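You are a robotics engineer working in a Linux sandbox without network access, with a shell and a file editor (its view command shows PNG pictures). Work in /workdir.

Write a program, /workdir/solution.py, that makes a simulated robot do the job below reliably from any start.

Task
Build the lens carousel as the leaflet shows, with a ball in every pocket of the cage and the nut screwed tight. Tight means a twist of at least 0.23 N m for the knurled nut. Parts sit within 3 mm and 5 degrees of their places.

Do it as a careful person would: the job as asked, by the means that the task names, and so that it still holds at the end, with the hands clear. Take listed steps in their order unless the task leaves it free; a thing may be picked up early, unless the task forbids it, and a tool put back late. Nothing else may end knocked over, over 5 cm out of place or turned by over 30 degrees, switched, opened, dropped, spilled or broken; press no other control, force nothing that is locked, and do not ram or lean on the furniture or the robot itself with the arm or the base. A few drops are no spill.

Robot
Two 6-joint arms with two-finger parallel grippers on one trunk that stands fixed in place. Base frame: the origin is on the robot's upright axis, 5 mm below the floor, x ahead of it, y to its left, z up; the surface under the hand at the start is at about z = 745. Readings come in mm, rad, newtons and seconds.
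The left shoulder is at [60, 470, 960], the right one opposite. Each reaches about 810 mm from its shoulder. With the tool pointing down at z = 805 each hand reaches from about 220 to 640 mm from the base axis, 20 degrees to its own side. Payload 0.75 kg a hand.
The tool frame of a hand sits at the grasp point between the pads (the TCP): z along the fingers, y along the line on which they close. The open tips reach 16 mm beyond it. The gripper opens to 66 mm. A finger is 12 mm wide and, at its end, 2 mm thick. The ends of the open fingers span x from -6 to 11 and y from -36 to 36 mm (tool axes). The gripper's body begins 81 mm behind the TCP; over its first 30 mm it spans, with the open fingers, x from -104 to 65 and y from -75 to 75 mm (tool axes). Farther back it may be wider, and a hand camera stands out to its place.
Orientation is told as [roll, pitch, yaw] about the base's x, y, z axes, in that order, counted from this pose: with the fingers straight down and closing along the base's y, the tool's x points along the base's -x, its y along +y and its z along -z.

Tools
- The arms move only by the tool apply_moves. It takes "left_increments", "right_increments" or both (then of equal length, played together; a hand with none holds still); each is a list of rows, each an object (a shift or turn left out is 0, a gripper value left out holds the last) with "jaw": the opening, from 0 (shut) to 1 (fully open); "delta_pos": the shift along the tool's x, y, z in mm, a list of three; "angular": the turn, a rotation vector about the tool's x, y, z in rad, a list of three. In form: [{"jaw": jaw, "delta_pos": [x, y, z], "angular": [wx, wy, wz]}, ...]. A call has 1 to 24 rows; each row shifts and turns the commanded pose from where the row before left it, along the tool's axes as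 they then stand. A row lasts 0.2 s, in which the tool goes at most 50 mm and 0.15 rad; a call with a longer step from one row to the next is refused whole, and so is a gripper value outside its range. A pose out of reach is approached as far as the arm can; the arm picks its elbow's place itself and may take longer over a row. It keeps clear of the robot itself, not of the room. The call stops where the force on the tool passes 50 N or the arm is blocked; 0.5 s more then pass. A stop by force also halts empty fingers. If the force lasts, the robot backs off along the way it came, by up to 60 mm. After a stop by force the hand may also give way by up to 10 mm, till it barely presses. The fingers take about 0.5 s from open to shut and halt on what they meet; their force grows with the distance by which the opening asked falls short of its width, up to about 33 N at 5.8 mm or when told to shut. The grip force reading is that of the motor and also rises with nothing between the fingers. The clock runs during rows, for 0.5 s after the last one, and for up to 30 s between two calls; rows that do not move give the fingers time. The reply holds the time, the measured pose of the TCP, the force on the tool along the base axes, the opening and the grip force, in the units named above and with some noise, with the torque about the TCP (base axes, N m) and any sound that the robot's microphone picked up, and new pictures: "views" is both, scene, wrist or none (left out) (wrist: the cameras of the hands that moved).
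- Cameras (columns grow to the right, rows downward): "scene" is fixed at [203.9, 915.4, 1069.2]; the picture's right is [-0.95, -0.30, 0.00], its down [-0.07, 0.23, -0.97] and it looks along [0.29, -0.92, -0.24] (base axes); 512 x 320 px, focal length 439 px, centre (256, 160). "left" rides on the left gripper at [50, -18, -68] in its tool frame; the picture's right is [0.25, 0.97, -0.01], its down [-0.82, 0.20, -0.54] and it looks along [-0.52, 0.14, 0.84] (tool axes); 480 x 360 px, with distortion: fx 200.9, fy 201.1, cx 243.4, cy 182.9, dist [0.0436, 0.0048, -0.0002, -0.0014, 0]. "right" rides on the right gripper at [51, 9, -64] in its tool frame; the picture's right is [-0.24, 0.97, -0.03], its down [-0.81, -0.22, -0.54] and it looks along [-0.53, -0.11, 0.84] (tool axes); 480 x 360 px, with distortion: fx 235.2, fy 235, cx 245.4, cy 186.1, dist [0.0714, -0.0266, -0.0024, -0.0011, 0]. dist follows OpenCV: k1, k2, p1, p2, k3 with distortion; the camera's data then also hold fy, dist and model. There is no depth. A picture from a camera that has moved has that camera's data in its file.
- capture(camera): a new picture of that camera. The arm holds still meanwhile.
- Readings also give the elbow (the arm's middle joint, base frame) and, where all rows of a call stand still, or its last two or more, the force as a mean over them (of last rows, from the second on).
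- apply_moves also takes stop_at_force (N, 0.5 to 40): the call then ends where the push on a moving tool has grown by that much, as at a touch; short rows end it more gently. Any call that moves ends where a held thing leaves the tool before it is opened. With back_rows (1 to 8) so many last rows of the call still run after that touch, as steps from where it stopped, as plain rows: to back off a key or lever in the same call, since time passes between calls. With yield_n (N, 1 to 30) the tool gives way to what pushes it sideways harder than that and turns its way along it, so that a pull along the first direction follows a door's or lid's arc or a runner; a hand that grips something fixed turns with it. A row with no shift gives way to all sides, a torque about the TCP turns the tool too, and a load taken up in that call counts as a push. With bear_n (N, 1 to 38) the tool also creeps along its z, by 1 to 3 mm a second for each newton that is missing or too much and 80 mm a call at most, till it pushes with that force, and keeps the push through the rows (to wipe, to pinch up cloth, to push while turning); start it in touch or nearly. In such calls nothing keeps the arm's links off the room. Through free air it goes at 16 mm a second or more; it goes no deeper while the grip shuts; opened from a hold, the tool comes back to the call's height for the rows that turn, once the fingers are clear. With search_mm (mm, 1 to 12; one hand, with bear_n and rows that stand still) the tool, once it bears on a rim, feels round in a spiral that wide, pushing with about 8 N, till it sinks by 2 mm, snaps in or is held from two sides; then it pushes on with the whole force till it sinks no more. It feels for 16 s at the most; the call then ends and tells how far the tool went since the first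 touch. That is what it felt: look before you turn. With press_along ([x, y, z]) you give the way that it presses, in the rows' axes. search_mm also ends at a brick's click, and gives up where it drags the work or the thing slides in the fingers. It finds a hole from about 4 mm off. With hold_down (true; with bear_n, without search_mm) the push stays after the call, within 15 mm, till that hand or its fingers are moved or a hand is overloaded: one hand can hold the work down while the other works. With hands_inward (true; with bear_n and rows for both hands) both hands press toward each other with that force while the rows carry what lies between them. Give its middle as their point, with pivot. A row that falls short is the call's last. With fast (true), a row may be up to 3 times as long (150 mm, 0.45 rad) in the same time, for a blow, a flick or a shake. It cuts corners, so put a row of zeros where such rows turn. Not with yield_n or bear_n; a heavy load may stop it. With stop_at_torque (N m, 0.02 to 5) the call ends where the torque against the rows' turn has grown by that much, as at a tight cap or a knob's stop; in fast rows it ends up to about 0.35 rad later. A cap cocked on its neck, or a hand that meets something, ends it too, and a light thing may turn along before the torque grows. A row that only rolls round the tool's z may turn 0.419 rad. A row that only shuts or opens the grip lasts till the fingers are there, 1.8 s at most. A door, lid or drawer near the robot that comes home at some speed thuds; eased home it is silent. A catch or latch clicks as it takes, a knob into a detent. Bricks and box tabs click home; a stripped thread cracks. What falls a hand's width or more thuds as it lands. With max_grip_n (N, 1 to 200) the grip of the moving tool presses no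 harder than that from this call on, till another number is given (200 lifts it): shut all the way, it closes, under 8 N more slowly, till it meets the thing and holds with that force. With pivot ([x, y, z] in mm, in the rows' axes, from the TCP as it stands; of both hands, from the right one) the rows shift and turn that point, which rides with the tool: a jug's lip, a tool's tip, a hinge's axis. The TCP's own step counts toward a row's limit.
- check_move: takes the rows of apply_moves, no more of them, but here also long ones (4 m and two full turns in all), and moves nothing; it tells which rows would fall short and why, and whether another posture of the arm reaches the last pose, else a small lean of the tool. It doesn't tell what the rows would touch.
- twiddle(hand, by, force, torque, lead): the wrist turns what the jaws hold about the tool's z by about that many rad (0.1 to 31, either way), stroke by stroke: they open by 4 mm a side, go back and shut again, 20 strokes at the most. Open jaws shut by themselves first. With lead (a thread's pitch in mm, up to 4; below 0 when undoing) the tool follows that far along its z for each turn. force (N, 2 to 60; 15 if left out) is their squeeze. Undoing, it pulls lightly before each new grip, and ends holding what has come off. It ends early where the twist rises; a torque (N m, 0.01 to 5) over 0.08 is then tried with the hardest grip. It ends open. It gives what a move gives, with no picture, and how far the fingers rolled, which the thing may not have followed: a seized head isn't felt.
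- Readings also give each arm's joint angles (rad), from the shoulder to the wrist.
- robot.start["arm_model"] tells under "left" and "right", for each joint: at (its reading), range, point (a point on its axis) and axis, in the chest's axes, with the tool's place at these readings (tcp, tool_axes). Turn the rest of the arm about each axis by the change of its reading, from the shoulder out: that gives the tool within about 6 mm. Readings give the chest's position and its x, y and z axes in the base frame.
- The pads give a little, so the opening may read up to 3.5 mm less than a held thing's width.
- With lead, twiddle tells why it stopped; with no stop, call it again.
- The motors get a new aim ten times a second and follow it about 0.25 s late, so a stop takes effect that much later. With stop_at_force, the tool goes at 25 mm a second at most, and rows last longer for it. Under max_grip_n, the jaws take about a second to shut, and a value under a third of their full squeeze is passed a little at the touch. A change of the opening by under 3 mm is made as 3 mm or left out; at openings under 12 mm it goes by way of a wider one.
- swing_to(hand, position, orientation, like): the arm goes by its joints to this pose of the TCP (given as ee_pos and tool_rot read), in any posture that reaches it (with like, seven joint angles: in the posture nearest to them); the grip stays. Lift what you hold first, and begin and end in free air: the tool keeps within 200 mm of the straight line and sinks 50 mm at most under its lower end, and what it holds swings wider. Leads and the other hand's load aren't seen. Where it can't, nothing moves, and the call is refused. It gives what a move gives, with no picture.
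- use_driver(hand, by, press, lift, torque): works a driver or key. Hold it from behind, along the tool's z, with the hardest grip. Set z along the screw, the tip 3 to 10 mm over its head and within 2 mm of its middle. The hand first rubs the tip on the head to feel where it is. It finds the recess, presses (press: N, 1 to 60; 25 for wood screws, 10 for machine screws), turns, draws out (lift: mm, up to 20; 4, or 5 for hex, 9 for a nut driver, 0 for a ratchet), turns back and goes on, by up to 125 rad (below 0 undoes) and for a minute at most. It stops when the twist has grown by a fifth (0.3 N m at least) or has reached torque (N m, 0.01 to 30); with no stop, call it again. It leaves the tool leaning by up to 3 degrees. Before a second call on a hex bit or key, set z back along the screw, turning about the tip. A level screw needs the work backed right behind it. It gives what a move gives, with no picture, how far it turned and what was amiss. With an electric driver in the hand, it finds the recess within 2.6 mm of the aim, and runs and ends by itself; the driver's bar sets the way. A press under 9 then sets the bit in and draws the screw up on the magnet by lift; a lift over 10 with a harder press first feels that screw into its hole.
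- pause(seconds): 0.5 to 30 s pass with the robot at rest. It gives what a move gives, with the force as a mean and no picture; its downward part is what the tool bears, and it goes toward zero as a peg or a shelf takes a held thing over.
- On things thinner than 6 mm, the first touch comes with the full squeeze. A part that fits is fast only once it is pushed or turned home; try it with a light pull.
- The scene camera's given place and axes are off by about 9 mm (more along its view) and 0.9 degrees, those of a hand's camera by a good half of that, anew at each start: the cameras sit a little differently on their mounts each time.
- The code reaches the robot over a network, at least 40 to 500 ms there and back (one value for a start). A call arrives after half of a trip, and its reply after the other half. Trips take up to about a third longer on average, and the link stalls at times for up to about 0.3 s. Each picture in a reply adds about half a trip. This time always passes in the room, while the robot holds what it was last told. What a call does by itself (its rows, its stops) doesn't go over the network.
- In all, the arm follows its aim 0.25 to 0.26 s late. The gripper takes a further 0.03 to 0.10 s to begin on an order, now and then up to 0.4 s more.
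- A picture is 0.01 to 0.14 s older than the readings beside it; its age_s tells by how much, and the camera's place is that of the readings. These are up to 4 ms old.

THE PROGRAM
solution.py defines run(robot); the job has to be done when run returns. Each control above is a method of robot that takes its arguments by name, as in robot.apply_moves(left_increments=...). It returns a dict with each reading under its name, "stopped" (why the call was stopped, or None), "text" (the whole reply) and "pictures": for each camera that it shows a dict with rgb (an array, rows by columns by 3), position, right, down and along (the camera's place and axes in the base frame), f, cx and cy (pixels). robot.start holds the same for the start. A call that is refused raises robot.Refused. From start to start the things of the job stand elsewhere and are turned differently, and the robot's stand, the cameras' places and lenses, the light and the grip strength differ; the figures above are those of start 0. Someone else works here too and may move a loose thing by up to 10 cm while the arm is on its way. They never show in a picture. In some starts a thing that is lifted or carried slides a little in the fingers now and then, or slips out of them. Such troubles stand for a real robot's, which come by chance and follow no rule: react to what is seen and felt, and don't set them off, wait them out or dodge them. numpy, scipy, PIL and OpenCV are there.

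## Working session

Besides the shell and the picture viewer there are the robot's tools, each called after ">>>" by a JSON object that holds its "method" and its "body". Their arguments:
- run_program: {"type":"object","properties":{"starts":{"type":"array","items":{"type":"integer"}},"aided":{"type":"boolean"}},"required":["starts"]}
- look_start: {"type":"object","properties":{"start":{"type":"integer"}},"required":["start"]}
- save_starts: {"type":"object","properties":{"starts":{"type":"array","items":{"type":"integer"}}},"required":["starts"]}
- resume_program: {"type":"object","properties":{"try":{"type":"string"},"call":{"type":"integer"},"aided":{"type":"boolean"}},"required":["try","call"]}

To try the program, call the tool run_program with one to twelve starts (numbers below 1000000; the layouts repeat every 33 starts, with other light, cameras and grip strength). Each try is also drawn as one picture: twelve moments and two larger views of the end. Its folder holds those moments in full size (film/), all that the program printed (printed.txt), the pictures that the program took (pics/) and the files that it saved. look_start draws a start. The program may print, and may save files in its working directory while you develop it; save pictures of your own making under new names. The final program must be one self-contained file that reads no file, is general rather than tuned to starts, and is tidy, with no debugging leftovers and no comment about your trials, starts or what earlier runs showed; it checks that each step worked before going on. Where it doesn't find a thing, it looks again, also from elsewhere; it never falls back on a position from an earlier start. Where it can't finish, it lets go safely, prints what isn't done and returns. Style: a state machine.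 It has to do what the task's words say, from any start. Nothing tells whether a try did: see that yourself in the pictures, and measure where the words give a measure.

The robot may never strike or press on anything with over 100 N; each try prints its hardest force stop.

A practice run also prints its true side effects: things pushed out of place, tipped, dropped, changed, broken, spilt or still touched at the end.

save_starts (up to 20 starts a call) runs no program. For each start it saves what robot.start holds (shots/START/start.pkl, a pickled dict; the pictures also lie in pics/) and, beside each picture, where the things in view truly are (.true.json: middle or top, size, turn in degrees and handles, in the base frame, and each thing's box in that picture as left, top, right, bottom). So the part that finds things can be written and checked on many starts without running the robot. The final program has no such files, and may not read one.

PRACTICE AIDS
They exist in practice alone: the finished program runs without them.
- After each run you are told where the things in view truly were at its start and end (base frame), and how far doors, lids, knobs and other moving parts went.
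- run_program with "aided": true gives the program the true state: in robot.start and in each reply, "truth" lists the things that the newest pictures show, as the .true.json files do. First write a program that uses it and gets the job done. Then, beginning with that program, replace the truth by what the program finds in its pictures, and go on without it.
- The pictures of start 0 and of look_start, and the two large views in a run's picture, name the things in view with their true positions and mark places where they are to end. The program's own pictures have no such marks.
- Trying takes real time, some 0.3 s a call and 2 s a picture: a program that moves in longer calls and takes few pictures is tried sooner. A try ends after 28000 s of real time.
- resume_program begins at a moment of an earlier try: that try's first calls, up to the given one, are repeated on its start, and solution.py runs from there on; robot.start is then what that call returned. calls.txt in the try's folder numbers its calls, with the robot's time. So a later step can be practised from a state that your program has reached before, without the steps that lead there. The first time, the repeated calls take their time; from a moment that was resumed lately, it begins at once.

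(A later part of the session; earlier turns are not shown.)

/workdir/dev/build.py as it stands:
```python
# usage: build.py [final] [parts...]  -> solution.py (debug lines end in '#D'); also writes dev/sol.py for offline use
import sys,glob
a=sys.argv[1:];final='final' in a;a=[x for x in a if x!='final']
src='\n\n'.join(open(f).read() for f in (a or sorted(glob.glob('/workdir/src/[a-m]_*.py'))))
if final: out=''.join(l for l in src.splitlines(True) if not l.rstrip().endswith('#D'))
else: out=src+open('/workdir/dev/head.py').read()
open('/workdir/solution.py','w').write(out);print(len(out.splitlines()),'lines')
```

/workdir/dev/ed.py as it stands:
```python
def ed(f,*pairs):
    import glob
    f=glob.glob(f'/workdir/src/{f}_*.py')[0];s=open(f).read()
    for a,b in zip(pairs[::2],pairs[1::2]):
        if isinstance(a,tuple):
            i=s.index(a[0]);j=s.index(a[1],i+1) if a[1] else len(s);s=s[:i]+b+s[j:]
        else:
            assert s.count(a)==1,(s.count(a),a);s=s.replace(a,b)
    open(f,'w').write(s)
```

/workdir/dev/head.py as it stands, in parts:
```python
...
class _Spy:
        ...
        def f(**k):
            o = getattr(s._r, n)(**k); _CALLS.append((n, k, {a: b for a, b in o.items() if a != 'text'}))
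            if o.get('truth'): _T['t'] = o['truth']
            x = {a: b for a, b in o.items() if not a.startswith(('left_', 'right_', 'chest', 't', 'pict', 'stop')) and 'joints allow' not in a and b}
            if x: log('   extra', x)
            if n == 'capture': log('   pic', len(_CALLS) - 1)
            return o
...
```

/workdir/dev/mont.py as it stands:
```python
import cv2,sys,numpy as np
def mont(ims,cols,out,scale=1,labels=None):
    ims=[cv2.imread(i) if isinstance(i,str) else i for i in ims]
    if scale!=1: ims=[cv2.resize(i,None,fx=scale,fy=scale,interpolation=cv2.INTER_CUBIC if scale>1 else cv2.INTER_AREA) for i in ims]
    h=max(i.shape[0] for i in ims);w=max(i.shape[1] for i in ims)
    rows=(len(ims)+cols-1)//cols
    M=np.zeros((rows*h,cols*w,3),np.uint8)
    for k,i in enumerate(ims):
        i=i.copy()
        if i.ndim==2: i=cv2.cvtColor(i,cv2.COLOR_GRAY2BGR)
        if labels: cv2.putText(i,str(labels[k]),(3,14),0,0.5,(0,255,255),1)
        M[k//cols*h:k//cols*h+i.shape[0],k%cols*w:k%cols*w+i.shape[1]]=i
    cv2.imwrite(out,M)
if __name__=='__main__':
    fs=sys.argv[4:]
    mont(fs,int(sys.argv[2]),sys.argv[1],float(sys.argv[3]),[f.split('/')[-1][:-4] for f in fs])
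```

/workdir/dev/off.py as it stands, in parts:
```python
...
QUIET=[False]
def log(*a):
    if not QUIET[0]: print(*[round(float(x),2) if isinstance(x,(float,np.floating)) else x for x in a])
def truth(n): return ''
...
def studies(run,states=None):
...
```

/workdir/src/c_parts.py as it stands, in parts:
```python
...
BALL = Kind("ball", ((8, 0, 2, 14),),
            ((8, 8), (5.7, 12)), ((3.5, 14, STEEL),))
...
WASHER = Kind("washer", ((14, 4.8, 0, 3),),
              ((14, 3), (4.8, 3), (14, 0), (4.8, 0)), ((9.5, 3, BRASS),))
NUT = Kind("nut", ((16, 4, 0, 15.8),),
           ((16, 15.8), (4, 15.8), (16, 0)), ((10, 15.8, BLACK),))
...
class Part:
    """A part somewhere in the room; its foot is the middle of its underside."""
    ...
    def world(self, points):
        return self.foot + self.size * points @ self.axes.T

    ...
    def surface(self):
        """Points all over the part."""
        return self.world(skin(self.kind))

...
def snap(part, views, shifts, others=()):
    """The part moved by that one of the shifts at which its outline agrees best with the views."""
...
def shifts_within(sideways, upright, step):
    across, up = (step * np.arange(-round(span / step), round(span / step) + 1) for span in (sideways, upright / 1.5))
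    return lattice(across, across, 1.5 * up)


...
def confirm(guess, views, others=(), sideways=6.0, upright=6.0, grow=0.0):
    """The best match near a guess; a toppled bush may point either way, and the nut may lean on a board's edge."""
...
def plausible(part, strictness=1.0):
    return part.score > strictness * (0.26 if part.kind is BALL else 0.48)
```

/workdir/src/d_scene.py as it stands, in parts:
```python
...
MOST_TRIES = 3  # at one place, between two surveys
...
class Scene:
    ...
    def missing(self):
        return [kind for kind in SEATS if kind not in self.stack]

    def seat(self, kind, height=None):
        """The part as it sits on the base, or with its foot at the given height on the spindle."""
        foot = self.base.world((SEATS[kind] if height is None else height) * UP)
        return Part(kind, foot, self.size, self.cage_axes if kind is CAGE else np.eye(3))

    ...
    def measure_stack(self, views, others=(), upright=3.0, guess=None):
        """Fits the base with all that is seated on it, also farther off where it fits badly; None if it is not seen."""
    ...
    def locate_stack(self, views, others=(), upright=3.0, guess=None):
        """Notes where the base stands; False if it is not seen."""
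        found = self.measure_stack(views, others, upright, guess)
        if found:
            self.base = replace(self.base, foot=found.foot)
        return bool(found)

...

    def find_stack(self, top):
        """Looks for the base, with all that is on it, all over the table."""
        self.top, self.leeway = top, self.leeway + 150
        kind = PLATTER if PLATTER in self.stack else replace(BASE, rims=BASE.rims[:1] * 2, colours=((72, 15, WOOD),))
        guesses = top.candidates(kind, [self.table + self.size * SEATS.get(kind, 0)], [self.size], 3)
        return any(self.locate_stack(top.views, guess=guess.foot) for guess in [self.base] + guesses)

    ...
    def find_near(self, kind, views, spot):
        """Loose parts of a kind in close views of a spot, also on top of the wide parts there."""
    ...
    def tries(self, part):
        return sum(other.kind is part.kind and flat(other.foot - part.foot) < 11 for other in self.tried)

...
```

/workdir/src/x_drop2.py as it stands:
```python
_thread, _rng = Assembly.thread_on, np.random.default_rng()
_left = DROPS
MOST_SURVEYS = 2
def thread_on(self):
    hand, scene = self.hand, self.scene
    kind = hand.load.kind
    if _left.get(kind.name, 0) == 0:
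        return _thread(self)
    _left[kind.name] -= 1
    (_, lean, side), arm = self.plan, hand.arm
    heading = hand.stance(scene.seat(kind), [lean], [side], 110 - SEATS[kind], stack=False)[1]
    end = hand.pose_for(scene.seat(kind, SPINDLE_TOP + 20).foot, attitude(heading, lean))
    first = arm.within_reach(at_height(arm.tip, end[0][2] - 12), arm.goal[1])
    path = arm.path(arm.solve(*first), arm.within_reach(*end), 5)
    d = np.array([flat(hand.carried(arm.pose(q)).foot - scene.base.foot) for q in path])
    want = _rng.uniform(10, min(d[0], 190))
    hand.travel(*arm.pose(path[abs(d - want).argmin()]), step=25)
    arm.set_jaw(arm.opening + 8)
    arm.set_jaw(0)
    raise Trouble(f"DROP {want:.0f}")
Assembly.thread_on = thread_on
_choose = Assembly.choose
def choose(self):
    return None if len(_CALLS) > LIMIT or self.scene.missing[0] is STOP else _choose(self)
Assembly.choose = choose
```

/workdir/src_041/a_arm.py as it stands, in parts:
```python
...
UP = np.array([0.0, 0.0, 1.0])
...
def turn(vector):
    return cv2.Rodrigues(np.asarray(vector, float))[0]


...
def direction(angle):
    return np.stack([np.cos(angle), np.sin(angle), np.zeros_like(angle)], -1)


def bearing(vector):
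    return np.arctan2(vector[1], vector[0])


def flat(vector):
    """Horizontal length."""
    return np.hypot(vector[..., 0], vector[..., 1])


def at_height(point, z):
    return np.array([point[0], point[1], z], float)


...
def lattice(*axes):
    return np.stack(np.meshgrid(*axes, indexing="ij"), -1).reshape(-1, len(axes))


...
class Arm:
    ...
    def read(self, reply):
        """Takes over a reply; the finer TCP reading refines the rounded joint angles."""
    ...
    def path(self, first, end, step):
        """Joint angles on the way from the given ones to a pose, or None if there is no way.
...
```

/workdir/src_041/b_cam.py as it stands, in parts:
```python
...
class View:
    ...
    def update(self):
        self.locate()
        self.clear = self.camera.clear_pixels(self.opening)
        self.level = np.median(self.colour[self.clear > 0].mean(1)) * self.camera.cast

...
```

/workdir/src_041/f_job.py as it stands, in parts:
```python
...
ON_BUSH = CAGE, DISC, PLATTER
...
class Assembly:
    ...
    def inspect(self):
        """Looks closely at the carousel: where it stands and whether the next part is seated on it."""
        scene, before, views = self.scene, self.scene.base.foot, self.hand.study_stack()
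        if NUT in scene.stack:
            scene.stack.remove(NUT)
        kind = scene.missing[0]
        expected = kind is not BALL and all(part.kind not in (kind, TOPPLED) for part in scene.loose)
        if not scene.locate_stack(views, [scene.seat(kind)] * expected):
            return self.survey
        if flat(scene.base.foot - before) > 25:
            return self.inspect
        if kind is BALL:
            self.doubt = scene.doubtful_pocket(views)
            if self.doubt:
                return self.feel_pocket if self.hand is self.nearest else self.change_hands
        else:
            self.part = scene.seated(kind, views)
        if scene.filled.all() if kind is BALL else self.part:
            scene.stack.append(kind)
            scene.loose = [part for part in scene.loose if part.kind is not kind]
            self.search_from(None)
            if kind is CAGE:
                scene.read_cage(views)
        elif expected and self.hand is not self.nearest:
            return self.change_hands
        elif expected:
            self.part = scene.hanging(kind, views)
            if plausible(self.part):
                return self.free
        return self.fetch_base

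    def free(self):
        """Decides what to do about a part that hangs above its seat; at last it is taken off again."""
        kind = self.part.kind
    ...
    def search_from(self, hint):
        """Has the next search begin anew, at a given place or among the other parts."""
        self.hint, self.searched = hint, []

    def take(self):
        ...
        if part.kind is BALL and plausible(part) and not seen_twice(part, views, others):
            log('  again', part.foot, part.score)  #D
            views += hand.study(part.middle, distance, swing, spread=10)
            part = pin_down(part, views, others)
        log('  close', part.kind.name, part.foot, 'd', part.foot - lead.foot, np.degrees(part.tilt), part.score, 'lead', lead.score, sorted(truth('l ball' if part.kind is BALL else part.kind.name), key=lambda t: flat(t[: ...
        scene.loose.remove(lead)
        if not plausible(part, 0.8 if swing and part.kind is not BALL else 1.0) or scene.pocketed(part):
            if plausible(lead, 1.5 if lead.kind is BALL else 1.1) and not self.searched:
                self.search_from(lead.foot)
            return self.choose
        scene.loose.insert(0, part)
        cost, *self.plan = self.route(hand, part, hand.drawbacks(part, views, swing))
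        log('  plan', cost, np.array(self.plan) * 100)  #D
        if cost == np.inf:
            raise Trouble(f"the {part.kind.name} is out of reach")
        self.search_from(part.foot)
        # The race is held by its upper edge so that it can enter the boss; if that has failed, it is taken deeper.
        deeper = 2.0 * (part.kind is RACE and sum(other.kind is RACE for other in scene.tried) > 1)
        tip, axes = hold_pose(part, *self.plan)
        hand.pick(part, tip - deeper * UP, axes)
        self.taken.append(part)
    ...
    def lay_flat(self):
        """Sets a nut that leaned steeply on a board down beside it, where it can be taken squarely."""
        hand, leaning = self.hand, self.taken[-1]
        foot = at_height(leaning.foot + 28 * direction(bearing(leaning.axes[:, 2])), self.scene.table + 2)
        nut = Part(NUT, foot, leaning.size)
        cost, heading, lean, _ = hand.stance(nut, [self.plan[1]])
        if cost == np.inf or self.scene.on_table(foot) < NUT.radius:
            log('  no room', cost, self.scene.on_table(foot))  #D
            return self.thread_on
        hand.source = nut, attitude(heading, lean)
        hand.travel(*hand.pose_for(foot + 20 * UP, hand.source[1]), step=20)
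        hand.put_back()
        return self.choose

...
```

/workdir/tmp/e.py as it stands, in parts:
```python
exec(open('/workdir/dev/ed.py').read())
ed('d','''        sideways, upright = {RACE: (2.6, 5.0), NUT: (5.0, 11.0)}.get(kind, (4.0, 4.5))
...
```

```bash
cd /workdir && python - <<'E'
exec(open('/workdir/dev/ed.py').read())
ed('d','''    def find_stack(self, top):''','''    def find_propped(self, kind, views):
        """A wide part that has fallen onto the carousel and leans on it, as a list of one or none."""
        guesses = [Part(kind, self.base.world(0.75 * kind.radius * direction(angle) + 45 * UP), self.size,
                        turn(tilt * direction(angle + np.pi / 2)))
                   for tilt, angle in lattice([0.3, 0.55], np.arange(12) * np.pi / 6) if kind.wide]
        found = [confirm(snap(guess, views, shifts_within(21, 18, 3)), views) for guess in guesses]
        log('  propped?', sorted([(round(float(p.score), 2), (p.foot - self.base.foot).astype(int).tolist(), round(np.degrees(p.tilt))) for p in found])[::-1][:3], truth(kind.name))  #D
        return sorted(filter(plausible, found), key=lambda part: -part.score)[:1]

    def find_stack(self, top):''')
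E
cat > dev/t_prop.py <<'E'
exec(open('/workdir/dev/off.py').read())
for run in sys.argv[1:]:
    for s in studies(run,['inspect']):
        sc=s.scene;k=sc.missing[0]
        if not k.wide: continue
        t=s.T.get(k.name);b=s.T.get('base')
        rel=(t[-1][:4]-b[-1][:4]) if t and b else None
        if rel is None or flat(rel)>125: continue
        t0=time.time();print(run,s.views[0].call,k.name,rel,end=' ');sc.find_propped(k,s.views)
print(time.time()-t0)
E
export OMP_NUM_THREADS=1; python dev/t_prop.py $(cd runs; ls -d 042_*) > tmp/d1.txt 2>&1 & python dev/t_prop.py $(cd runs; ls -d 043_*) > tmp/d2.txt 2>&1; wait; cat tmp/d1.txt tmp/d2.txt | sed 's/_start//;s/  */ /g;s/propped?//;s/, /,/g' | awk '{print substr($0,1,100)}' | sort -k3,3 -s
```

```text
2.9815311431884766
2.053102493286133
04234 274 cage [-36. -90. 19. 9.]  [(0.13,[1,-24,33],16),(0.13,[-35,13,71],34),(0.12,[23,-20,29],19)
04234 309 cage [-27. -76. 20. 18.]  [(0.18,[-18,-49,69],31),(0.12,[23,0,38],19),(0.12,[16,-20,33],17
04234 342 cage [-46. -95. 19. 8.]  [(0.13,[17,-19,32],16),(0.13,[16,-43,32],32),(0.13,[-31,0,41],18)
04234 385 cage [ 1. 0. 25. 0.]  [(0.2,[32,-9,26],21),(0.18,[41,0,29],32),(0.18,[1,-47,23],28)] 
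04236 214 cage [ 68. -67. 16. 15.]  [(0.15,[42,20,24],30),(0.15,[-21,21,31],20),(0.14,[30,14,26],19)
04236 249 cage [ -3. -10. 76. 66.]  [(0.13,[-15,61,61],32),(0.11,[-20,65,60],32),(0.09,[-34,2,37],32
04236 290 cage [ 0. -23. 70. 56.]  [(0.13,[26,-19,27],19),(0.11,[42,-22,26],32),(0.11,[-19,18,52],18
04239 335 cage [ 27. -33. 37.5 29. ]  [(0.62,[23,-36,38],29),(0.21,[30,-48,31],17),(0.21,[27,-47,28]
04239 453 cage [ 27. -33. 37.5 29. ]  [(0.65,[23,-30,39],29),(0.22,[28,-39,36],18),(0.21,[30,-44,26]
04242 243 cage [ 41. -114. 14. 5.]  [(0.14,[1,-32,42],30),(0.12,[-19,-28,53],17),(0.11,[24,-10,30],1
04242 248 cage [ 41. -114. 14. 5.]  [(0.15,[0,-35,27],16),(0.14,[27,-20,24],18),(0.14,[23,-53,22],35
04242 278 cage [ 92. -69. 12. 12.]  [(0.38,[66,-45,38],18),(0.24,[56,-38,61],33),(0.17,[36,-32,62],1
04242 312 cage [ 38. -26. 41. 30.]  [(0.74,[35,-15,40],30),(0.24,[40,-24,34],22),(0.24,[22,-61,21],3
04242 444 cage [ 38. -26. 41. 30.]  [(0.73,[34,-22,40],30),(0.35,[48,-28,25],23),(0.26,[16,-60,33],3
04245 268 cage [ 80. -52. 14.5 15. ]  [(0.48,[70,-48,21],16),(0.13,[27,-29,27],31),(0.12,[-30,19,33]
04245 273 cage [ 80. -52. 14.5 15. ]  [(0.75,[73,-50,18],15),(0.21,[48,-42,57],32),(0.14,[23,10,31],
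04245 306 cage [ 77. -61. 14.5 14. ]  [(0.81,[72,-55,14],14),(0.27,[49,-42,40],18),(0.21,[57,-44,49]
04245 343 cage [100. -49. 12.5 12. ]  [(0.11,[17,-29,38],33),(0.1,[4,-22,53],17),(0.1,[4,-35,24],32)
04245 348 cage [100. -49. 12.5 12. ]  [(0.26,[66,-31,46],18),(0.19,[67,-36,28],31),(0.13,[61,-7,24],
04245 390 cage [ 0. 0. 24. 0.]  [(0.14,[22,-31,32],33),(0.1,[-32,-12,43],32),(0.08,[9,-39,21],33)] 
04249 323 cage [ 60. -59. 15.5 16. ]  [(0.15,[47,-54,27],33),(0.13,[-16,-35,25],33),(0.12,[23,-38,63
04249 328 cage [ 60. -59. 15.5 16. ]  [(0.72,[55,-54,18],16),(0.66,[54,-54,20],17),(0.26,[36,-37,58]
04249 363 cage [ 32. -27. 37.5 28. ]  [(0.74,[29,-28,38],28),(0.73,[29,-28,38],28),(0.73,[29,-28,37]
04249 368 cage [ 32. -27. 37.5 28. ]  [(0.71,[29,-25,35],28),(0.4,[38,-30,23],24),(0.19,[22,-27,28],
04249 496 cage [ 32. -27. 37.5 28. ]  [(0.61,[33,-27,31],26),(0.2,[19,-25,33],17),(0.15,[1,-53,23],3
04253 202 cage [ 75. -56. 14.5 14. ]  [(0.15,[39,14,29],31),(0.15,[-13,19,32],18),(0.14,[4,-21,25],1
04253 207 cage [ 75. -56. 14.5 14. ]  [(0.61,[68,-50,21],16),(0.24,[49,-45,55],34),(0.18,[43,-32,62]
04253 238 cage [ 32. -28. 38.5 28. ]  [(0.76,[30,-31,38],28),(0.2,[27,-26,29],30),(0.17,[22,-22,40],
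04253 243 cage [ 32. -28. 38.5 28. ]  [(0.66,[30,-27,39],28),(0.19,[26,-27,29],17),(0.18,[19,-22,41]
04253 371 cage [ 32. -28. 38.5 28. ]  [(0.18,[20,-24,37],18),(0.17,[21,-23,33],16),(0.14,[21,12,47],
04258 137 cage [ 77. -76. 13.5 12. ]  [(0.15,[-6,-27,29],17),(0.14,[-11,-27,36],17),(0.13,[35,0,19],
04258 142 cage [ 77. -76. 13.5 12. ]  [(0.25,[47,-60,40],19),(0.21,[50,-46,44],18),(0.18,[50,-57,26]
04258 178 cage [ 80. -78. 12.5 12. ]  [(0.14,[-2,-28,35],15),(0.14,[-26,0,49],16),(0.13,[0,-32,48],3
04258 183 cage [ 80. -78. 12.5 12. ]  [(0.26,[50,-59,41],18),(0.22,[50,-47,48],18),(0.14,[15,25,29],
04258 271 cage [-1. -1. 24. 0.]  [(0.15,[-27,-27,50],33),(0.14,[-18,-32,41],33),(0.14,[-36,-6,47],31
04334 151 cage [ 1. -1. 25. 0.]  [(0.18,[-22,16,52],19),(0.17,[28,-10,34],21),(0.17,[-19,-36,36],30)
04336 157 cage [ 0. 1. 24. 0.]  [(0.15,[-20,7,61],17),(0.14,[42,-18,22],31),(0.14,[0,49,23],32)] 
04339 163 cage [ 1. 1. 22. 0.]  [(0.15,[-6,-25,31],31),(0.13,[15,1,16],20),(0.13,[-18,-19,53],19)] 
04342 166 cage [-1. -1. 24. 0.]  [(0.16,[-26,29,22],19),(0.15,[-17,-32,52],18),(0.14,[-18,-29,47],29
04345 222 cage [ 1. 1. 24. 0.]  [(0.13,[-21,-17,53],16),(0.12,[-31,22,27],31),(0.1,[23,-26,32],29)] 
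04349 198 cage [ 0. 0. 23. 0.]  [(0.14,[-16,-26,55],18),(0.12,[18,16,33],33),(0.12,[-20,-18,53],16)]
04353 159 cage [-1. 0. 23. 0.]  [(0.18,[16,30,24],21),(0.17,[26,-6,33],21),(0.17,[-19,-28,49],32)] 
04358 179 cage [ 0. -1. 24. 0.]  [(0.15,[23,-36,27],30),(0.15,[-29,17,36],32),(0.14,[-34,-9,52],32)]
04334 410 disc [ 24. -110. 21. 10.]  [(0.35,[37,59,41],31),(0.32,[17,70,35],29),(0.29,[72,6,63],33)]
04334 415 disc [ 24. -110. 21. 10.]  [(0.25,[-5,-72,59],16),(0.23,[58,-19,72],27),(0.15,[16,37,37],3
04334 459 disc [ 2. 1. 40. 0.]  [(0.35,[46,63,37],32),(0.33,[16,68,40],31),(0.32,[67,11,72],33)] 
04336 503 disc [ 45. -104. 15. 15.]  [(0.12,[32,-20,27],19),(0.11,[35,-23,39],33),(0.09,[35,5,29],19
04336 508 disc [ 45. -104. 15. 15.]  [(0.2,[1,-56,65],16),(0.15,[39,8,24],33),(0.14,[39,-28,31],31)]
04336 541 disc [ 40. -96. 19. 20.]  [(0.13,[0,40,29],20),(0.12,[41,31,29],32),(0.12,[21,32,31],17)] 
04336 546 disc [ 40. -96. 19. 20.]  [(0.24,[18,-67,59],32),(0.2,[42,-46,56],30),(0.19,[17,-70,54],15
04336 608 disc [-1. 0. 39. 0.]  [(0.26,[23,59,23],34),(0.21,[12,8,37],15),(0.19,[21,11,21],17)] 
04339 504 disc [ 1. -1. 36. 0.]  [(0.25,[-15,-1,51],14),(0.19,[1,-43,24],32),(0.18,[43,0,26],32)] 
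04342 574 disc [-1. 0. 38. 0.]  [(0.4,[0,8,45],11),(0.28,[25,-20,52],34),(0.19,[45,4,32],31)] 
04345 523 disc [ 15. -97. 19. 20.]  [(0.19,[31,21,24],19),(0.19,[11,66,45],31),(0.16,[52,5,21],33)] 
04345 528 disc [ 15. -97. 19. 20.]  [(0.22,[0,-69,61],16),(0.18,[30,-64,57],16),(0.04,[-30,21,53],33
04345 568 disc [ 12. -96. 19. 20.]  [(0.22,[27,66,47],32),(0.19,[29,23,24],18),(0.18,[52,4,21],33)] 
04345 573 disc [ 12. -96. 19. 20.]  [(0.08,[35,-23,39],33),(0.07,[44,-36,22],19),(0.07,[31,8,30],19)
04345 614 disc [ 10. -99. 18. 20.]  [(0.21,[32,10,27],17),(0.2,[13,70,42],32),(0.19,[41,10,20],19)] 
04345 654 disc [ 1. 1. 38. 0.]  [(0.22,[10,71,43],35),(0.17,[-15,-28,60],28),(0.17,[-16,-24,60],17)]
04349 551 disc [ 1. 1. 36. 0.]  [(0.36,[-4,1,38],16),(0.19,[5,39,43],32),(0.18,[-19,-20,55],18)] 
04353 475 disc [ 0. 1. 37. 0.]  [(0.21,[45,5,26],32),(0.2,[1,55,20],33),(0.19,[15,8,30],16)] 
04358 491 disc [ 0. -1. 38. 0.]  [(0.44,[-1,-8,38],12),(0.38,[-3,-9,38],25),(0.26,[30,51,41],33)] 
04334 486 platter [28. 73. 53.5 27. ]  [(0.8,[23,63,52],27),(0.37,[22,65,55],20),(0.31,[23,54,39],30
04334 528 platter [28. 73. 53.5 27. ]  [(0.78,[24,66,52],27),(0.37,[25,70,52],19),(0.3,[25,58,39],30
04336 636 platter [38. 60. 52.5 29. ]  [(0.75,[35,55,52],28),(0.35,[36,56,54],19),(0.24,[34,53,28],1
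04336 678 platter [38. 60. 52.5 29. ]  [(0.74,[35,53,51],28),(0.29,[33,49,36],17),(0.26,[33,49,36],1
04339 561 platter [37. 50. 42.5 34. ]  [(0.76,[34,45,42],34),(0.37,[35,48,35],33),(0.33,[38,51,37],2
04339 603 platter [37. 50. 42.5 34. ]  [(0.76,[34,44,43],34),(0.35,[35,46,33],33),(0.33,[40,46,36],2
04342 668 platter [ 0. 0. 41. 0.]  [(0.24,[60,-20,32],32),(0.21,[-7,40,40],31),(0.2,[43,27,25],29)] 
04345 710 platter [ 19. 114. 27. 12.]  [(0.13,[-27,39,34],31),(0.11,[35,-6,20],33),(0.1,[-28,45,45],
04345 737 platter [ 17. 111. 28. 13.]  [(0.12,[-24,36,31],31),(0.11,[-38,22,31],17),(0.1,[43,11,18],
04345 775 platter [ 1. 0. 40. 0.]  [(0.21,[-20,-30,30],29),(0.2,[-27,-8,33],29),(0.19,[10,35,36],31)
04349 610 platter [93. 40. 24.5 17. ]  [(0.41,[81,49,35],17),(0.29,[79,37,31],31),(0.11,[29,-83,53],
04349 653 platter [-1. 0. 39. 0.]  [(0.24,[10,34,35],29),(0.23,[-8,37,41],30),(0.21,[-23,27,43],31)]
04353 571 platter [-1. 0. 40. 0.]  [(0.26,[45,-86,61],31),(0.2,[63,-16,30],32),(0.19,[38,12,21],31)]
04358 550 platter [57. 39. 46. 33.]  [(0.4,[59,32,34],32),(0.28,[67,-8,48],33),(0.21,[62,-26,56],33)
04358 592 platter [62. 39. 45. 33.]  [(0.68,[56,35,44],32),(0.35,[83,-20,38],32),(0.21,[79,-38,42],3
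04234 67 race [ 24. -103. 16. 6.]  [(0.41,[18,71,41],35),(0.28,[27,65,48],34),(0.25,[67,19,73],32)] 
04234 72 race [ 24. -103. 16. 6.]  [(0.26,[4,-64,60],18),(0.23,[68,-25,73],32),(0.19,[-2,-63,66],31)
04234 99 race [ 24. -103. 16. 6.]  [(0.25,[5,-64,61],18),(0.2,[5,-66,53],16),(0.19,[69,-22,73],32)] 
04234 127 race [-11. -75. 19. 9.]  [(0.68,[-10,-73,18],9),(0.35,[-5,-63,22],27),(0.3,[-8,-63,34],17)
04234 155 race [-15. -78. 18. 11.]  [(0.65,[-15,-75,17],11),(0.28,[-11,-65,33],17),(0.26,[-6,-61,26]
04234 198 race [ 2. 1. 23. 4.]  [(0.19,[18,10,39],17),(0.18,[23,14,40],27),(0.18,[-3,28,52],28)] 
04234 210 race [-1. -1. 19. 0.]  [(0.19,[0,27,50],29),(0.19,[-18,22,59],23),(0.17,[22,8,36],16)] 
04236 114 race [14. -9. 23. 5.]  [(0.77,[13,-9,23],5),(0.77,[13,-9,23],5),(0.37,[12,-14,25],28)] 
04236 126 race [ 0. 0. 18. 0.]  [(0.16,[21,67,48],31),(0.13,[17,-24,25],32),(0.11,[36,19,28],33)] 
04239 82 race [ 74. -47. 13. 14.]  [(0.6,[8,68,67],35),(0.43,[66,-47,18],15),(0.28,[62,-46,21],30)] 
04239 87 race [ 74. -47. 13. 14.]  [(0.67,[69,-45,15],15),(0.33,[48,-34,35],18),(0.3,[62,-40,26],31)
04239 130 race [ 52. -62. 15. 8.]  [(0.59,[48,-59,15],12),(0.45,[38,-51,32],13),(0.36,[35,-51,19],29
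04239 222 race [ 3. 2. 20. 4.]  [(0.16,[-29,6,53],31),(0.15,[6,22,31],17),(0.13,[-7,-22,35],17)] 
04239 234 race [-1. 0. 16. 0.]  [(0.22,[-6,-8,22],30),(0.15,[0,-17,40],16),(0.14,[0,18,45],31)] 
04242 116 race [ 86. -84. 15. 9.]  [(0.3,[58,-50,52],19),(0.28,[51,-53,53],18),(0.23,[44,-48,63],30)
04242 147 race [ 17. -14. 23. 5.]  [(0.69,[16,-13,24],7),(0.63,[16,-13,24],9),(0.62,[16,-13,24],9)] 
04242 171 race [-9. 3. 23. 5.]  [(0.22,[-33,-2,48],30),(0.2,[-26,20,55],12),(0.2,[-28,-13,25],19)] 
04242 183 race [ 0. 0. 18. 0.]  [(0.18,[7,-15,44],16),(0.17,[0,-21,42],16),(0.16,[19,-11,34],13)] 
04245 120 race [ 69. -89. 10. 11.]  [(0.14,[8,66,61],30),(0.12,[-37,-22,69],21),(0.1,[19,40,25],31)]
04245 125 race [ 69. -89. 10. 11.]  [(0.34,[45,-64,43],19),(0.22,[26,-55,54],15),(0.21,[34,-43,58],1
04245 156 race [ 16. -15. 22. 5.]  [(0.7,[15,-14,22],5),(0.7,[15,-14,22],5),(0.68,[16,-14,23],6)] 
04245 161 race [ 16. -15. 22. 5.]  [(0.69,[15,-15,21],4),(0.66,[16,-15,22],7),(0.63,[15,-14,25],8)] 
04245 198 race [ 3. 2. 21. 4.]  [(0.2,[0,-13,31],32),(0.2,[-23,14,54],14),(0.19,[5,23,33],17)] 
04245 211 race [-1. 0. 17. 0.]  [(0.19,[6,16,47],17),(0.19,[2,-11,32],31),(0.16,[-25,1,33],31)] 
04249 116 race [ 50. -63. 14. 15.]  [(0.62,[48,-61,17],15),(0.27,[44,-59,33],30),(0.2,[37,-40,28],30
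04249 121 race [ 50. -63. 14. 15.]  [(0.61,[50,-62,11],15),(0.33,[42,-49,27],17),(0.31,[40,-52,17],3
04249 157 race [ 56. -79. 12. 12.]  [(0.19,[36,-64,49],20),(0.15,[22,65,46],30),(0.13,[14,-5,36],16)
04249 162 race [ 56. -79. 12. 12.]  [(0.36,[40,-63,31],17),(0.21,[31,-54,43],30),(0.21,[29,-47,55],1
04249 206 race [-2. 1. 21. 4.]  [(0.27,[9,6,21],30),(0.25,[-14,-18,59],19),(0.24,[-13,-18,56],17)] 
04249 211 race [-2. 1. 21. 4.]  [(0.48,[-4,0,22],24),(0.22,[6,0,32],30),(0.21,[-21,16,50],16)] 
04249 223 race [ 1. 0. 17. 0.]  [(0.25,[7,0,37],32),(0.22,[13,-9,38],15),(0.21,[-21,3,34],32)] 
04253 86 race [ 18. -17. 22. 5.]  [(0.76,[17,-17,22],6),(0.76,[17,-17,22],5),(0.76,[17,-17,22],5)] 
04253 91 race [ 18. -17. 22. 5.]  [(0.69,[17,-17,21],6),(0.69,[17,-17,21],5),(0.61,[17,-17,23],9)] 
04253 121 race [ 8. -11. 22. 5.]  [(0.73,[7,-10,21],5),(0.67,[8,-10,23],7),(0.54,[10,-10,21],8)] 
04253 133 race [-1. 1. 17. 0.]  [(0.32,[-8,6,48],28),(0.2,[1,27,56],17),(0.2,[1,-11,28],32)] 
04258 83 race [ 0. 0. 18. 0.]  [(0.23,[-21,-23,65],18),(0.21,[-26,-24,56],32),(0.2,[-19,-24,61],17)]
04334 77 race [ 0. 0. 19. 0.]  [(0.33,[8,58,48],32),(0.27,[71,19,72],31),(0.26,[29,65,47],33)] 
04336 90 race [-1. 0. 18. 0.]  [(0.16,[54,31,23],33),(0.15,[21,-9,42],32),(0.14,[23,-2,39],16)] 
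04339 95 race [ 0. 0. 16. 0.]  [(0.22,[-13,-30,53],34),(0.19,[5,-27,51],15),(0.19,[-14,-27,52],13)] 
04342 95 race [ 1. -1. 18. 0.]  [(0.23,[-16,-30,58],28),(0.22,[0,58,35],31),(0.21,[-31,-6,56],31)] 
04345 124 race [-1. -7. 21. 5.]  [(0.23,[4,10,18],19),(0.21,[-18,-23,66],31),(0.2,[-21,-23,52],34)] 
04345 129 race [-1. -7. 21. 5.]  [(0.15,[20,-34,28],29),(0.14,[1,17,41],28),(0.14,[-19,15,56],14)] 
04345 141 race [ 0. 1. 17. 0.]  [(0.24,[8,3,35],30),(0.17,[-1,30,46],29),(0.14,[20,16,36],18)] 
04349 93 race [ 0. 0. 17. 0.]  [(0.25,[8,-1,37],31),(0.24,[-12,-23,55],18),(0.24,[-15,-20,59],15)] 
04353 91 race [ 0. -1. 17. 0.]  [(0.2,[15,8,29],13),(0.19,[-27,0,53],17),(0.18,[14,1,28],33)] 
04358 97 race [ 0. 0. 18. 0.]  [(0.21,[-20,-22,65],17),(0.19,[0,9,36],32),(0.18,[14,8,36],15)] 
```

```bash
cd /workdir && python - <<'E'
import glob,re,collections,os
C=collections.Counter();n=0;seen=set()
for d in sorted(glob.glob('runs/0[234]*_start*')):
    r=int(d[5:8])
    if r<22 or r in (38,42): continue
    n+=1;ev=[]
    if os.path.exists(d+'/log.txt'):
        for l in open(d+'/log.txt'):
            w=l.split()
            if l.startswith('=='): st,k=w[1],w[3]
            if l.startswith('!!') and ('left the tool' in l or ('not in the fingers' in l and st in('thread_on','drop_in'))): ev.append((k,st))
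    elif os.path.exists(d+'/printed.txt'):
        ev=re.findall(r'with the (\w+) in (\w+): .*left the tool',open(d+'/printed.txt').read())
    C.update(ev)
    if any(k=='nut' for k,_ in ev): print(d,ev)
print(n,sorted(C.items()))
E
```

```text
runs/028_start75 [('nut', 'thread_on')]
160 [(('[]', 'tighten'), 1), (('bush', 'thread_on'), 1), (('cage', 'take'), 2), (('cage', 'thread_on'), 1), (('disc', 'take'), 2), (('disc', 'thread_on'), 3), (('nut', 'thread_on'), 1), (('platter', 'take'), 3), (('platter', 'thread_on'), 4), (('race', 'fetch_base'), 6), (('race', 'take'), 8), (('race', 'thread_on'), 11)]
```

```bash
cd /workdir && python - <<'E'
exec(open('/workdir/dev/ed.py').read())
ed('d','''        """A wide part that has fallen onto the carousel and leans on it, as a list of one or none."""
        guesses = [Part(kind, self.base.world(0.75 * kind.radius * direction(angle) + 45 * UP), self.size,
                        turn(tilt * direction(angle + np.pi / 2)))
                   for tilt, angle in lattice([0.3, 0.55], np.arange(12) * np.pi / 6) if kind.wide]
        found = [confirm(snap(guess, views, shifts_within(21, 18, 3)), views) for guess in guesses]
''','''        """A wide part that has fallen and leans on the spindle or the stack's rim, as a list of one or none."""
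        leans = (0.75 * kind.radius, 45, 0.52), (kind.radius + 35, 22, 0.28)  # distance from the axis, height, tilt
        guesses = [Part(kind, self.base.world(distance * direction(angle) + height * UP), self.size,
                        turn(tilt * direction(angle + np.pi / 2)))
                   for distance, height, tilt in leans for angle in np.arange(20) * np.pi / 10]
        found = [confirm(snap(guess, views, shifts_within(21, 14, 3)), views) for guess in guesses]
''','''        return sorted(filter(plausible, found), key=lambda part: -part.score)[:1]

    def find_stack(self, top):''','''        return surest(part for part in found if self.tries(part) < MOST_TRIES)

    def find_stack(self, top):''','''        return sorted(filter(plausible, found), key=lambda part: -part.score)[:1]

    def near(''','''        return surest(found)

    def near(''')
ed('c','''    return part.score > strictness * (0.26 if part.kind is BALL else 0.48)''','''    return part.score > strictness * (0.26 if part.kind is BALL else 0.48)


def surest(parts):
    """The best of the plausible parts, as a list of one or none."""
    return sorted(filter(plausible, parts), key=lambda part: -part.score)[:1]''')
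ed('f','''        if not scene.locate_stack(views, [scene.seat(kind)] * expected):
            return self.survey
        if flat(scene.base.foot - before) > 25:
''','''        located = scene.locate_stack(views, [scene.seat(kind)] * expected)
        if not located and expected and kind in ON_BUSH:
            scene.loose += scene.find_propped(kind, views)
            located, expected = scene.locate_stack(views), False
        if not located:
            return self.survey
        if flat(scene.base.foot - before) > 25:
''','''            if plausible(self.part):
                return self.free
        return self.fetch_base
''','''            if plausible(self.part):
                return self.free
            if kind in ON_BUSH:
                scene.loose += scene.find_propped(kind, views)
        return self.fetch_base
''','''                self.search_from(lead.foot)
            return self.choose
''','''                self.search_from(lead.foot)
            if lead.kind in (WASHER, NUT):
                scene.loose += scene.find_near(lead.kind, views, lead.foot)
            return self.choose
''','''        """Sets a nut that leaned steeply on a board down beside it, where it can be taken squarely."""
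        hand, leaning = self.hand, self.taken[-1]
        foot = at_height(leaning.foot + 28 * direction(bearing(leaning.axes[:, 2])), self.scene.table + 2)
''','''        """Sets a nut that leaned steeply on an edge down beside it, where it can be taken squarely."""
        hand, leaning = self.hand, self.taken[-1]
        floor = max(self.scene.table + 2, leaning.surface()[:, 2].min())
        foot = at_height(leaning.foot + 28 * direction(bearing(leaning.axes[:, 2])), floor)
''')
E
cat > dev/t_prop.py <<'E'
exec(open('/workdir/dev/off.py').read())
QUIET[0]=True
o=[]
for run in sys.argv[1:]:
    for s in studies(run,['inspect']):
        sc=s.scene;k=sc.missing[0]
        if k not in ON_BUSH: continue
        t=s.T.get(k.name);b=s.T.get('base')
        rel=(t[-1][:4]-b[-1][:4]) if t and b else None
        if rel is None or flat(rel)>125 or flat(rel)<5: continue
        t0=time.time();f=sc.find_propped(k,s.views);dt=time.time()-t0;sc.loose+=f;m=sc.measure_stack(s.views)
        o.append(f"{run[-2:]}:{k.name[0]} d{flat(rel):.0f} t{rel[3]:.0f} "+(f"s{f[0].score:.2f} e{flat(f[0].foot-sc.base.foot-rel[:3]):.0f}" if f else 'NONE')+f" base {m and round(float(m.score),2)}")
print(' | '.join(o),dt)
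E
export OMP_NUM_THREADS=1; python dev/t_prop.py $(cd runs; ls -d 042_*) > tmp/d1.txt 2>&1 & python dev/t_prop.py $(cd runs; ls -d 043_*) > tmp/d2.txt 2>&1; wait; cat tmp/d1.txt tmp/d2.txt
```

```text
34:c d97 t9 s0.86 e3 base 0.81 | 34:c d81 t18 s0.81 e2 base 0.79 | 34:c d106 t8 s0.88 e3 base 0.77 | 36:c d95 t15 s0.85 e2 base 0.79 | 36:c d10 t66 NONE base None | 36:c d23 t56 NONE base 0.75 | 39:c d43 t29 s0.64 e5 base 0.76 | 39:c d43 t29 s0.65 e4 base 0.76 | 42:c d121 t5 s0.82 e7 base 0.7 | 42:c d121 t5 s0.55 e4 base 0.8 | 42:c d115 t12 s0.84 e9 base 0.79 | 42:c d46 t30 s0.74 e11 base 0.71 | 42:c d46 t30 s0.73 e4 base 0.77 | 45:c d95 t15 s0.76 e3 base 0.72 | 45:c d95 t15 s0.84 e3 base 0.79 | 45:c d98 t14 s0.82 e5 base 0.8 | 45:c d111 t12 s0.82 e4 base 0.72 | 45:c d111 t12 s0.84 e3 base 0.77 | 49:c d84 t16 s0.79 e3 base 0.72 | 49:c d84 t16 s0.82 e1 base 0.77 | 49:c d42 t28 s0.73 e3 base 0.75 | 49:c d42 t28 s0.71 e3 base 0.72 | 49:c d42 t28 s0.74 e4 base 0.73 | 53:c d94 t14 s0.83 e3 base 0.84 | 53:c d94 t14 s0.77 e0 base 0.71 | 53:c d43 t28 s0.77 e4 base 0.8 | 53:c d43 t28 s0.66 e2 base 0.72 | 53:c d43 t28 s0.65 e4 base 0.72 | 58:c d108 t12 s0.83 e2 base 0.73 | 58:c d108 t12 s0.81 e2 base 0.72 | 58:c d112 t12 s0.83 e1 base 0.74 | 58:c d112 t12 s0.79 e3 base 0.73 4.287192344665527
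34:d d113 t10 s0.71 e3 base 0.64 | 34:d d113 t10 s0.71 e1 base 0.73 | 34:p d78 t27 s0.82 e10 base 0.7 | 34:p d78 t27 s0.80 e7 base 0.71 | 36:d d113 t15 s0.79 e3 base 0.69 | 36:d d113 t15 s0.72 e3 base 0.73 | 36:d d104 t20 s0.78 e5 base 0.76 | 36:d d104 t20 s0.64 e3 base 0.73 | 36:p d71 t29 s0.75 e5 base 0.82 | 36:p d71 t29 s0.73 e7 base 0.8 | 39:p d62 t34 s0.77 e5 base 0.64 | 39:p d62 t34 s0.78 e7 base 0.7 | 45:d d98 t20 s0.70 e3 base 0.68 | 45:d d98 t20 s0.69 e4 base 0.77 | 45:d d97 t20 s0.70 e2 base 0.68 | 45:d d97 t20 s0.70 e2 base 0.76 | 45:d d100 t20 s0.67 e4 base 0.67 | 45:p d116 t12 s0.50 e1 base 0.59 | 45:p d112 t13 s0.61 e2 base 0.56 | 49:p d101 t17 s0.80 e5 base 0.6 | 58:p d69 t33 s0.62 e10 base 0.63 | 58:p d73 t33 s0.71 e5 base 0.67 2.629025936126709
```

```bash
cd /workdir && python - <<'E'
exec(open('/workdir/dev/ed.py').read())
ed('f','''        located = scene.locate_stack(views, [scene.seat(kind)] * expected)
        if not located and expected and kind in ON_BUSH:
            scene.loose += scene.find_propped(kind, views)
            located, expected = scene.locate_stack(views), False
        if not located:
            return self.survey
''','''        if not scene.locate_stack(views, [scene.seat(kind)] * expected):
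            fallen = scene.find_propped(kind, views) if expected and kind in ON_BUSH else []
            scene.loose += fallen
            return self.choose if fallen else self.survey
''')
E
sed 's/DROPS/dict(cage=2, disc=2, platter=2, nut=1)/;s/LIMIT/1250/;s/STOP/None/;s/uniform(10, min(d\[0\], 190))/uniform(4, 70 if kind is NUT else kind.radius)/' src/x_drop2.py > tmp/xd.py && python dev/build.py src/[a-m]_*.py tmp/xd.py
```

```text
2158 lines
```

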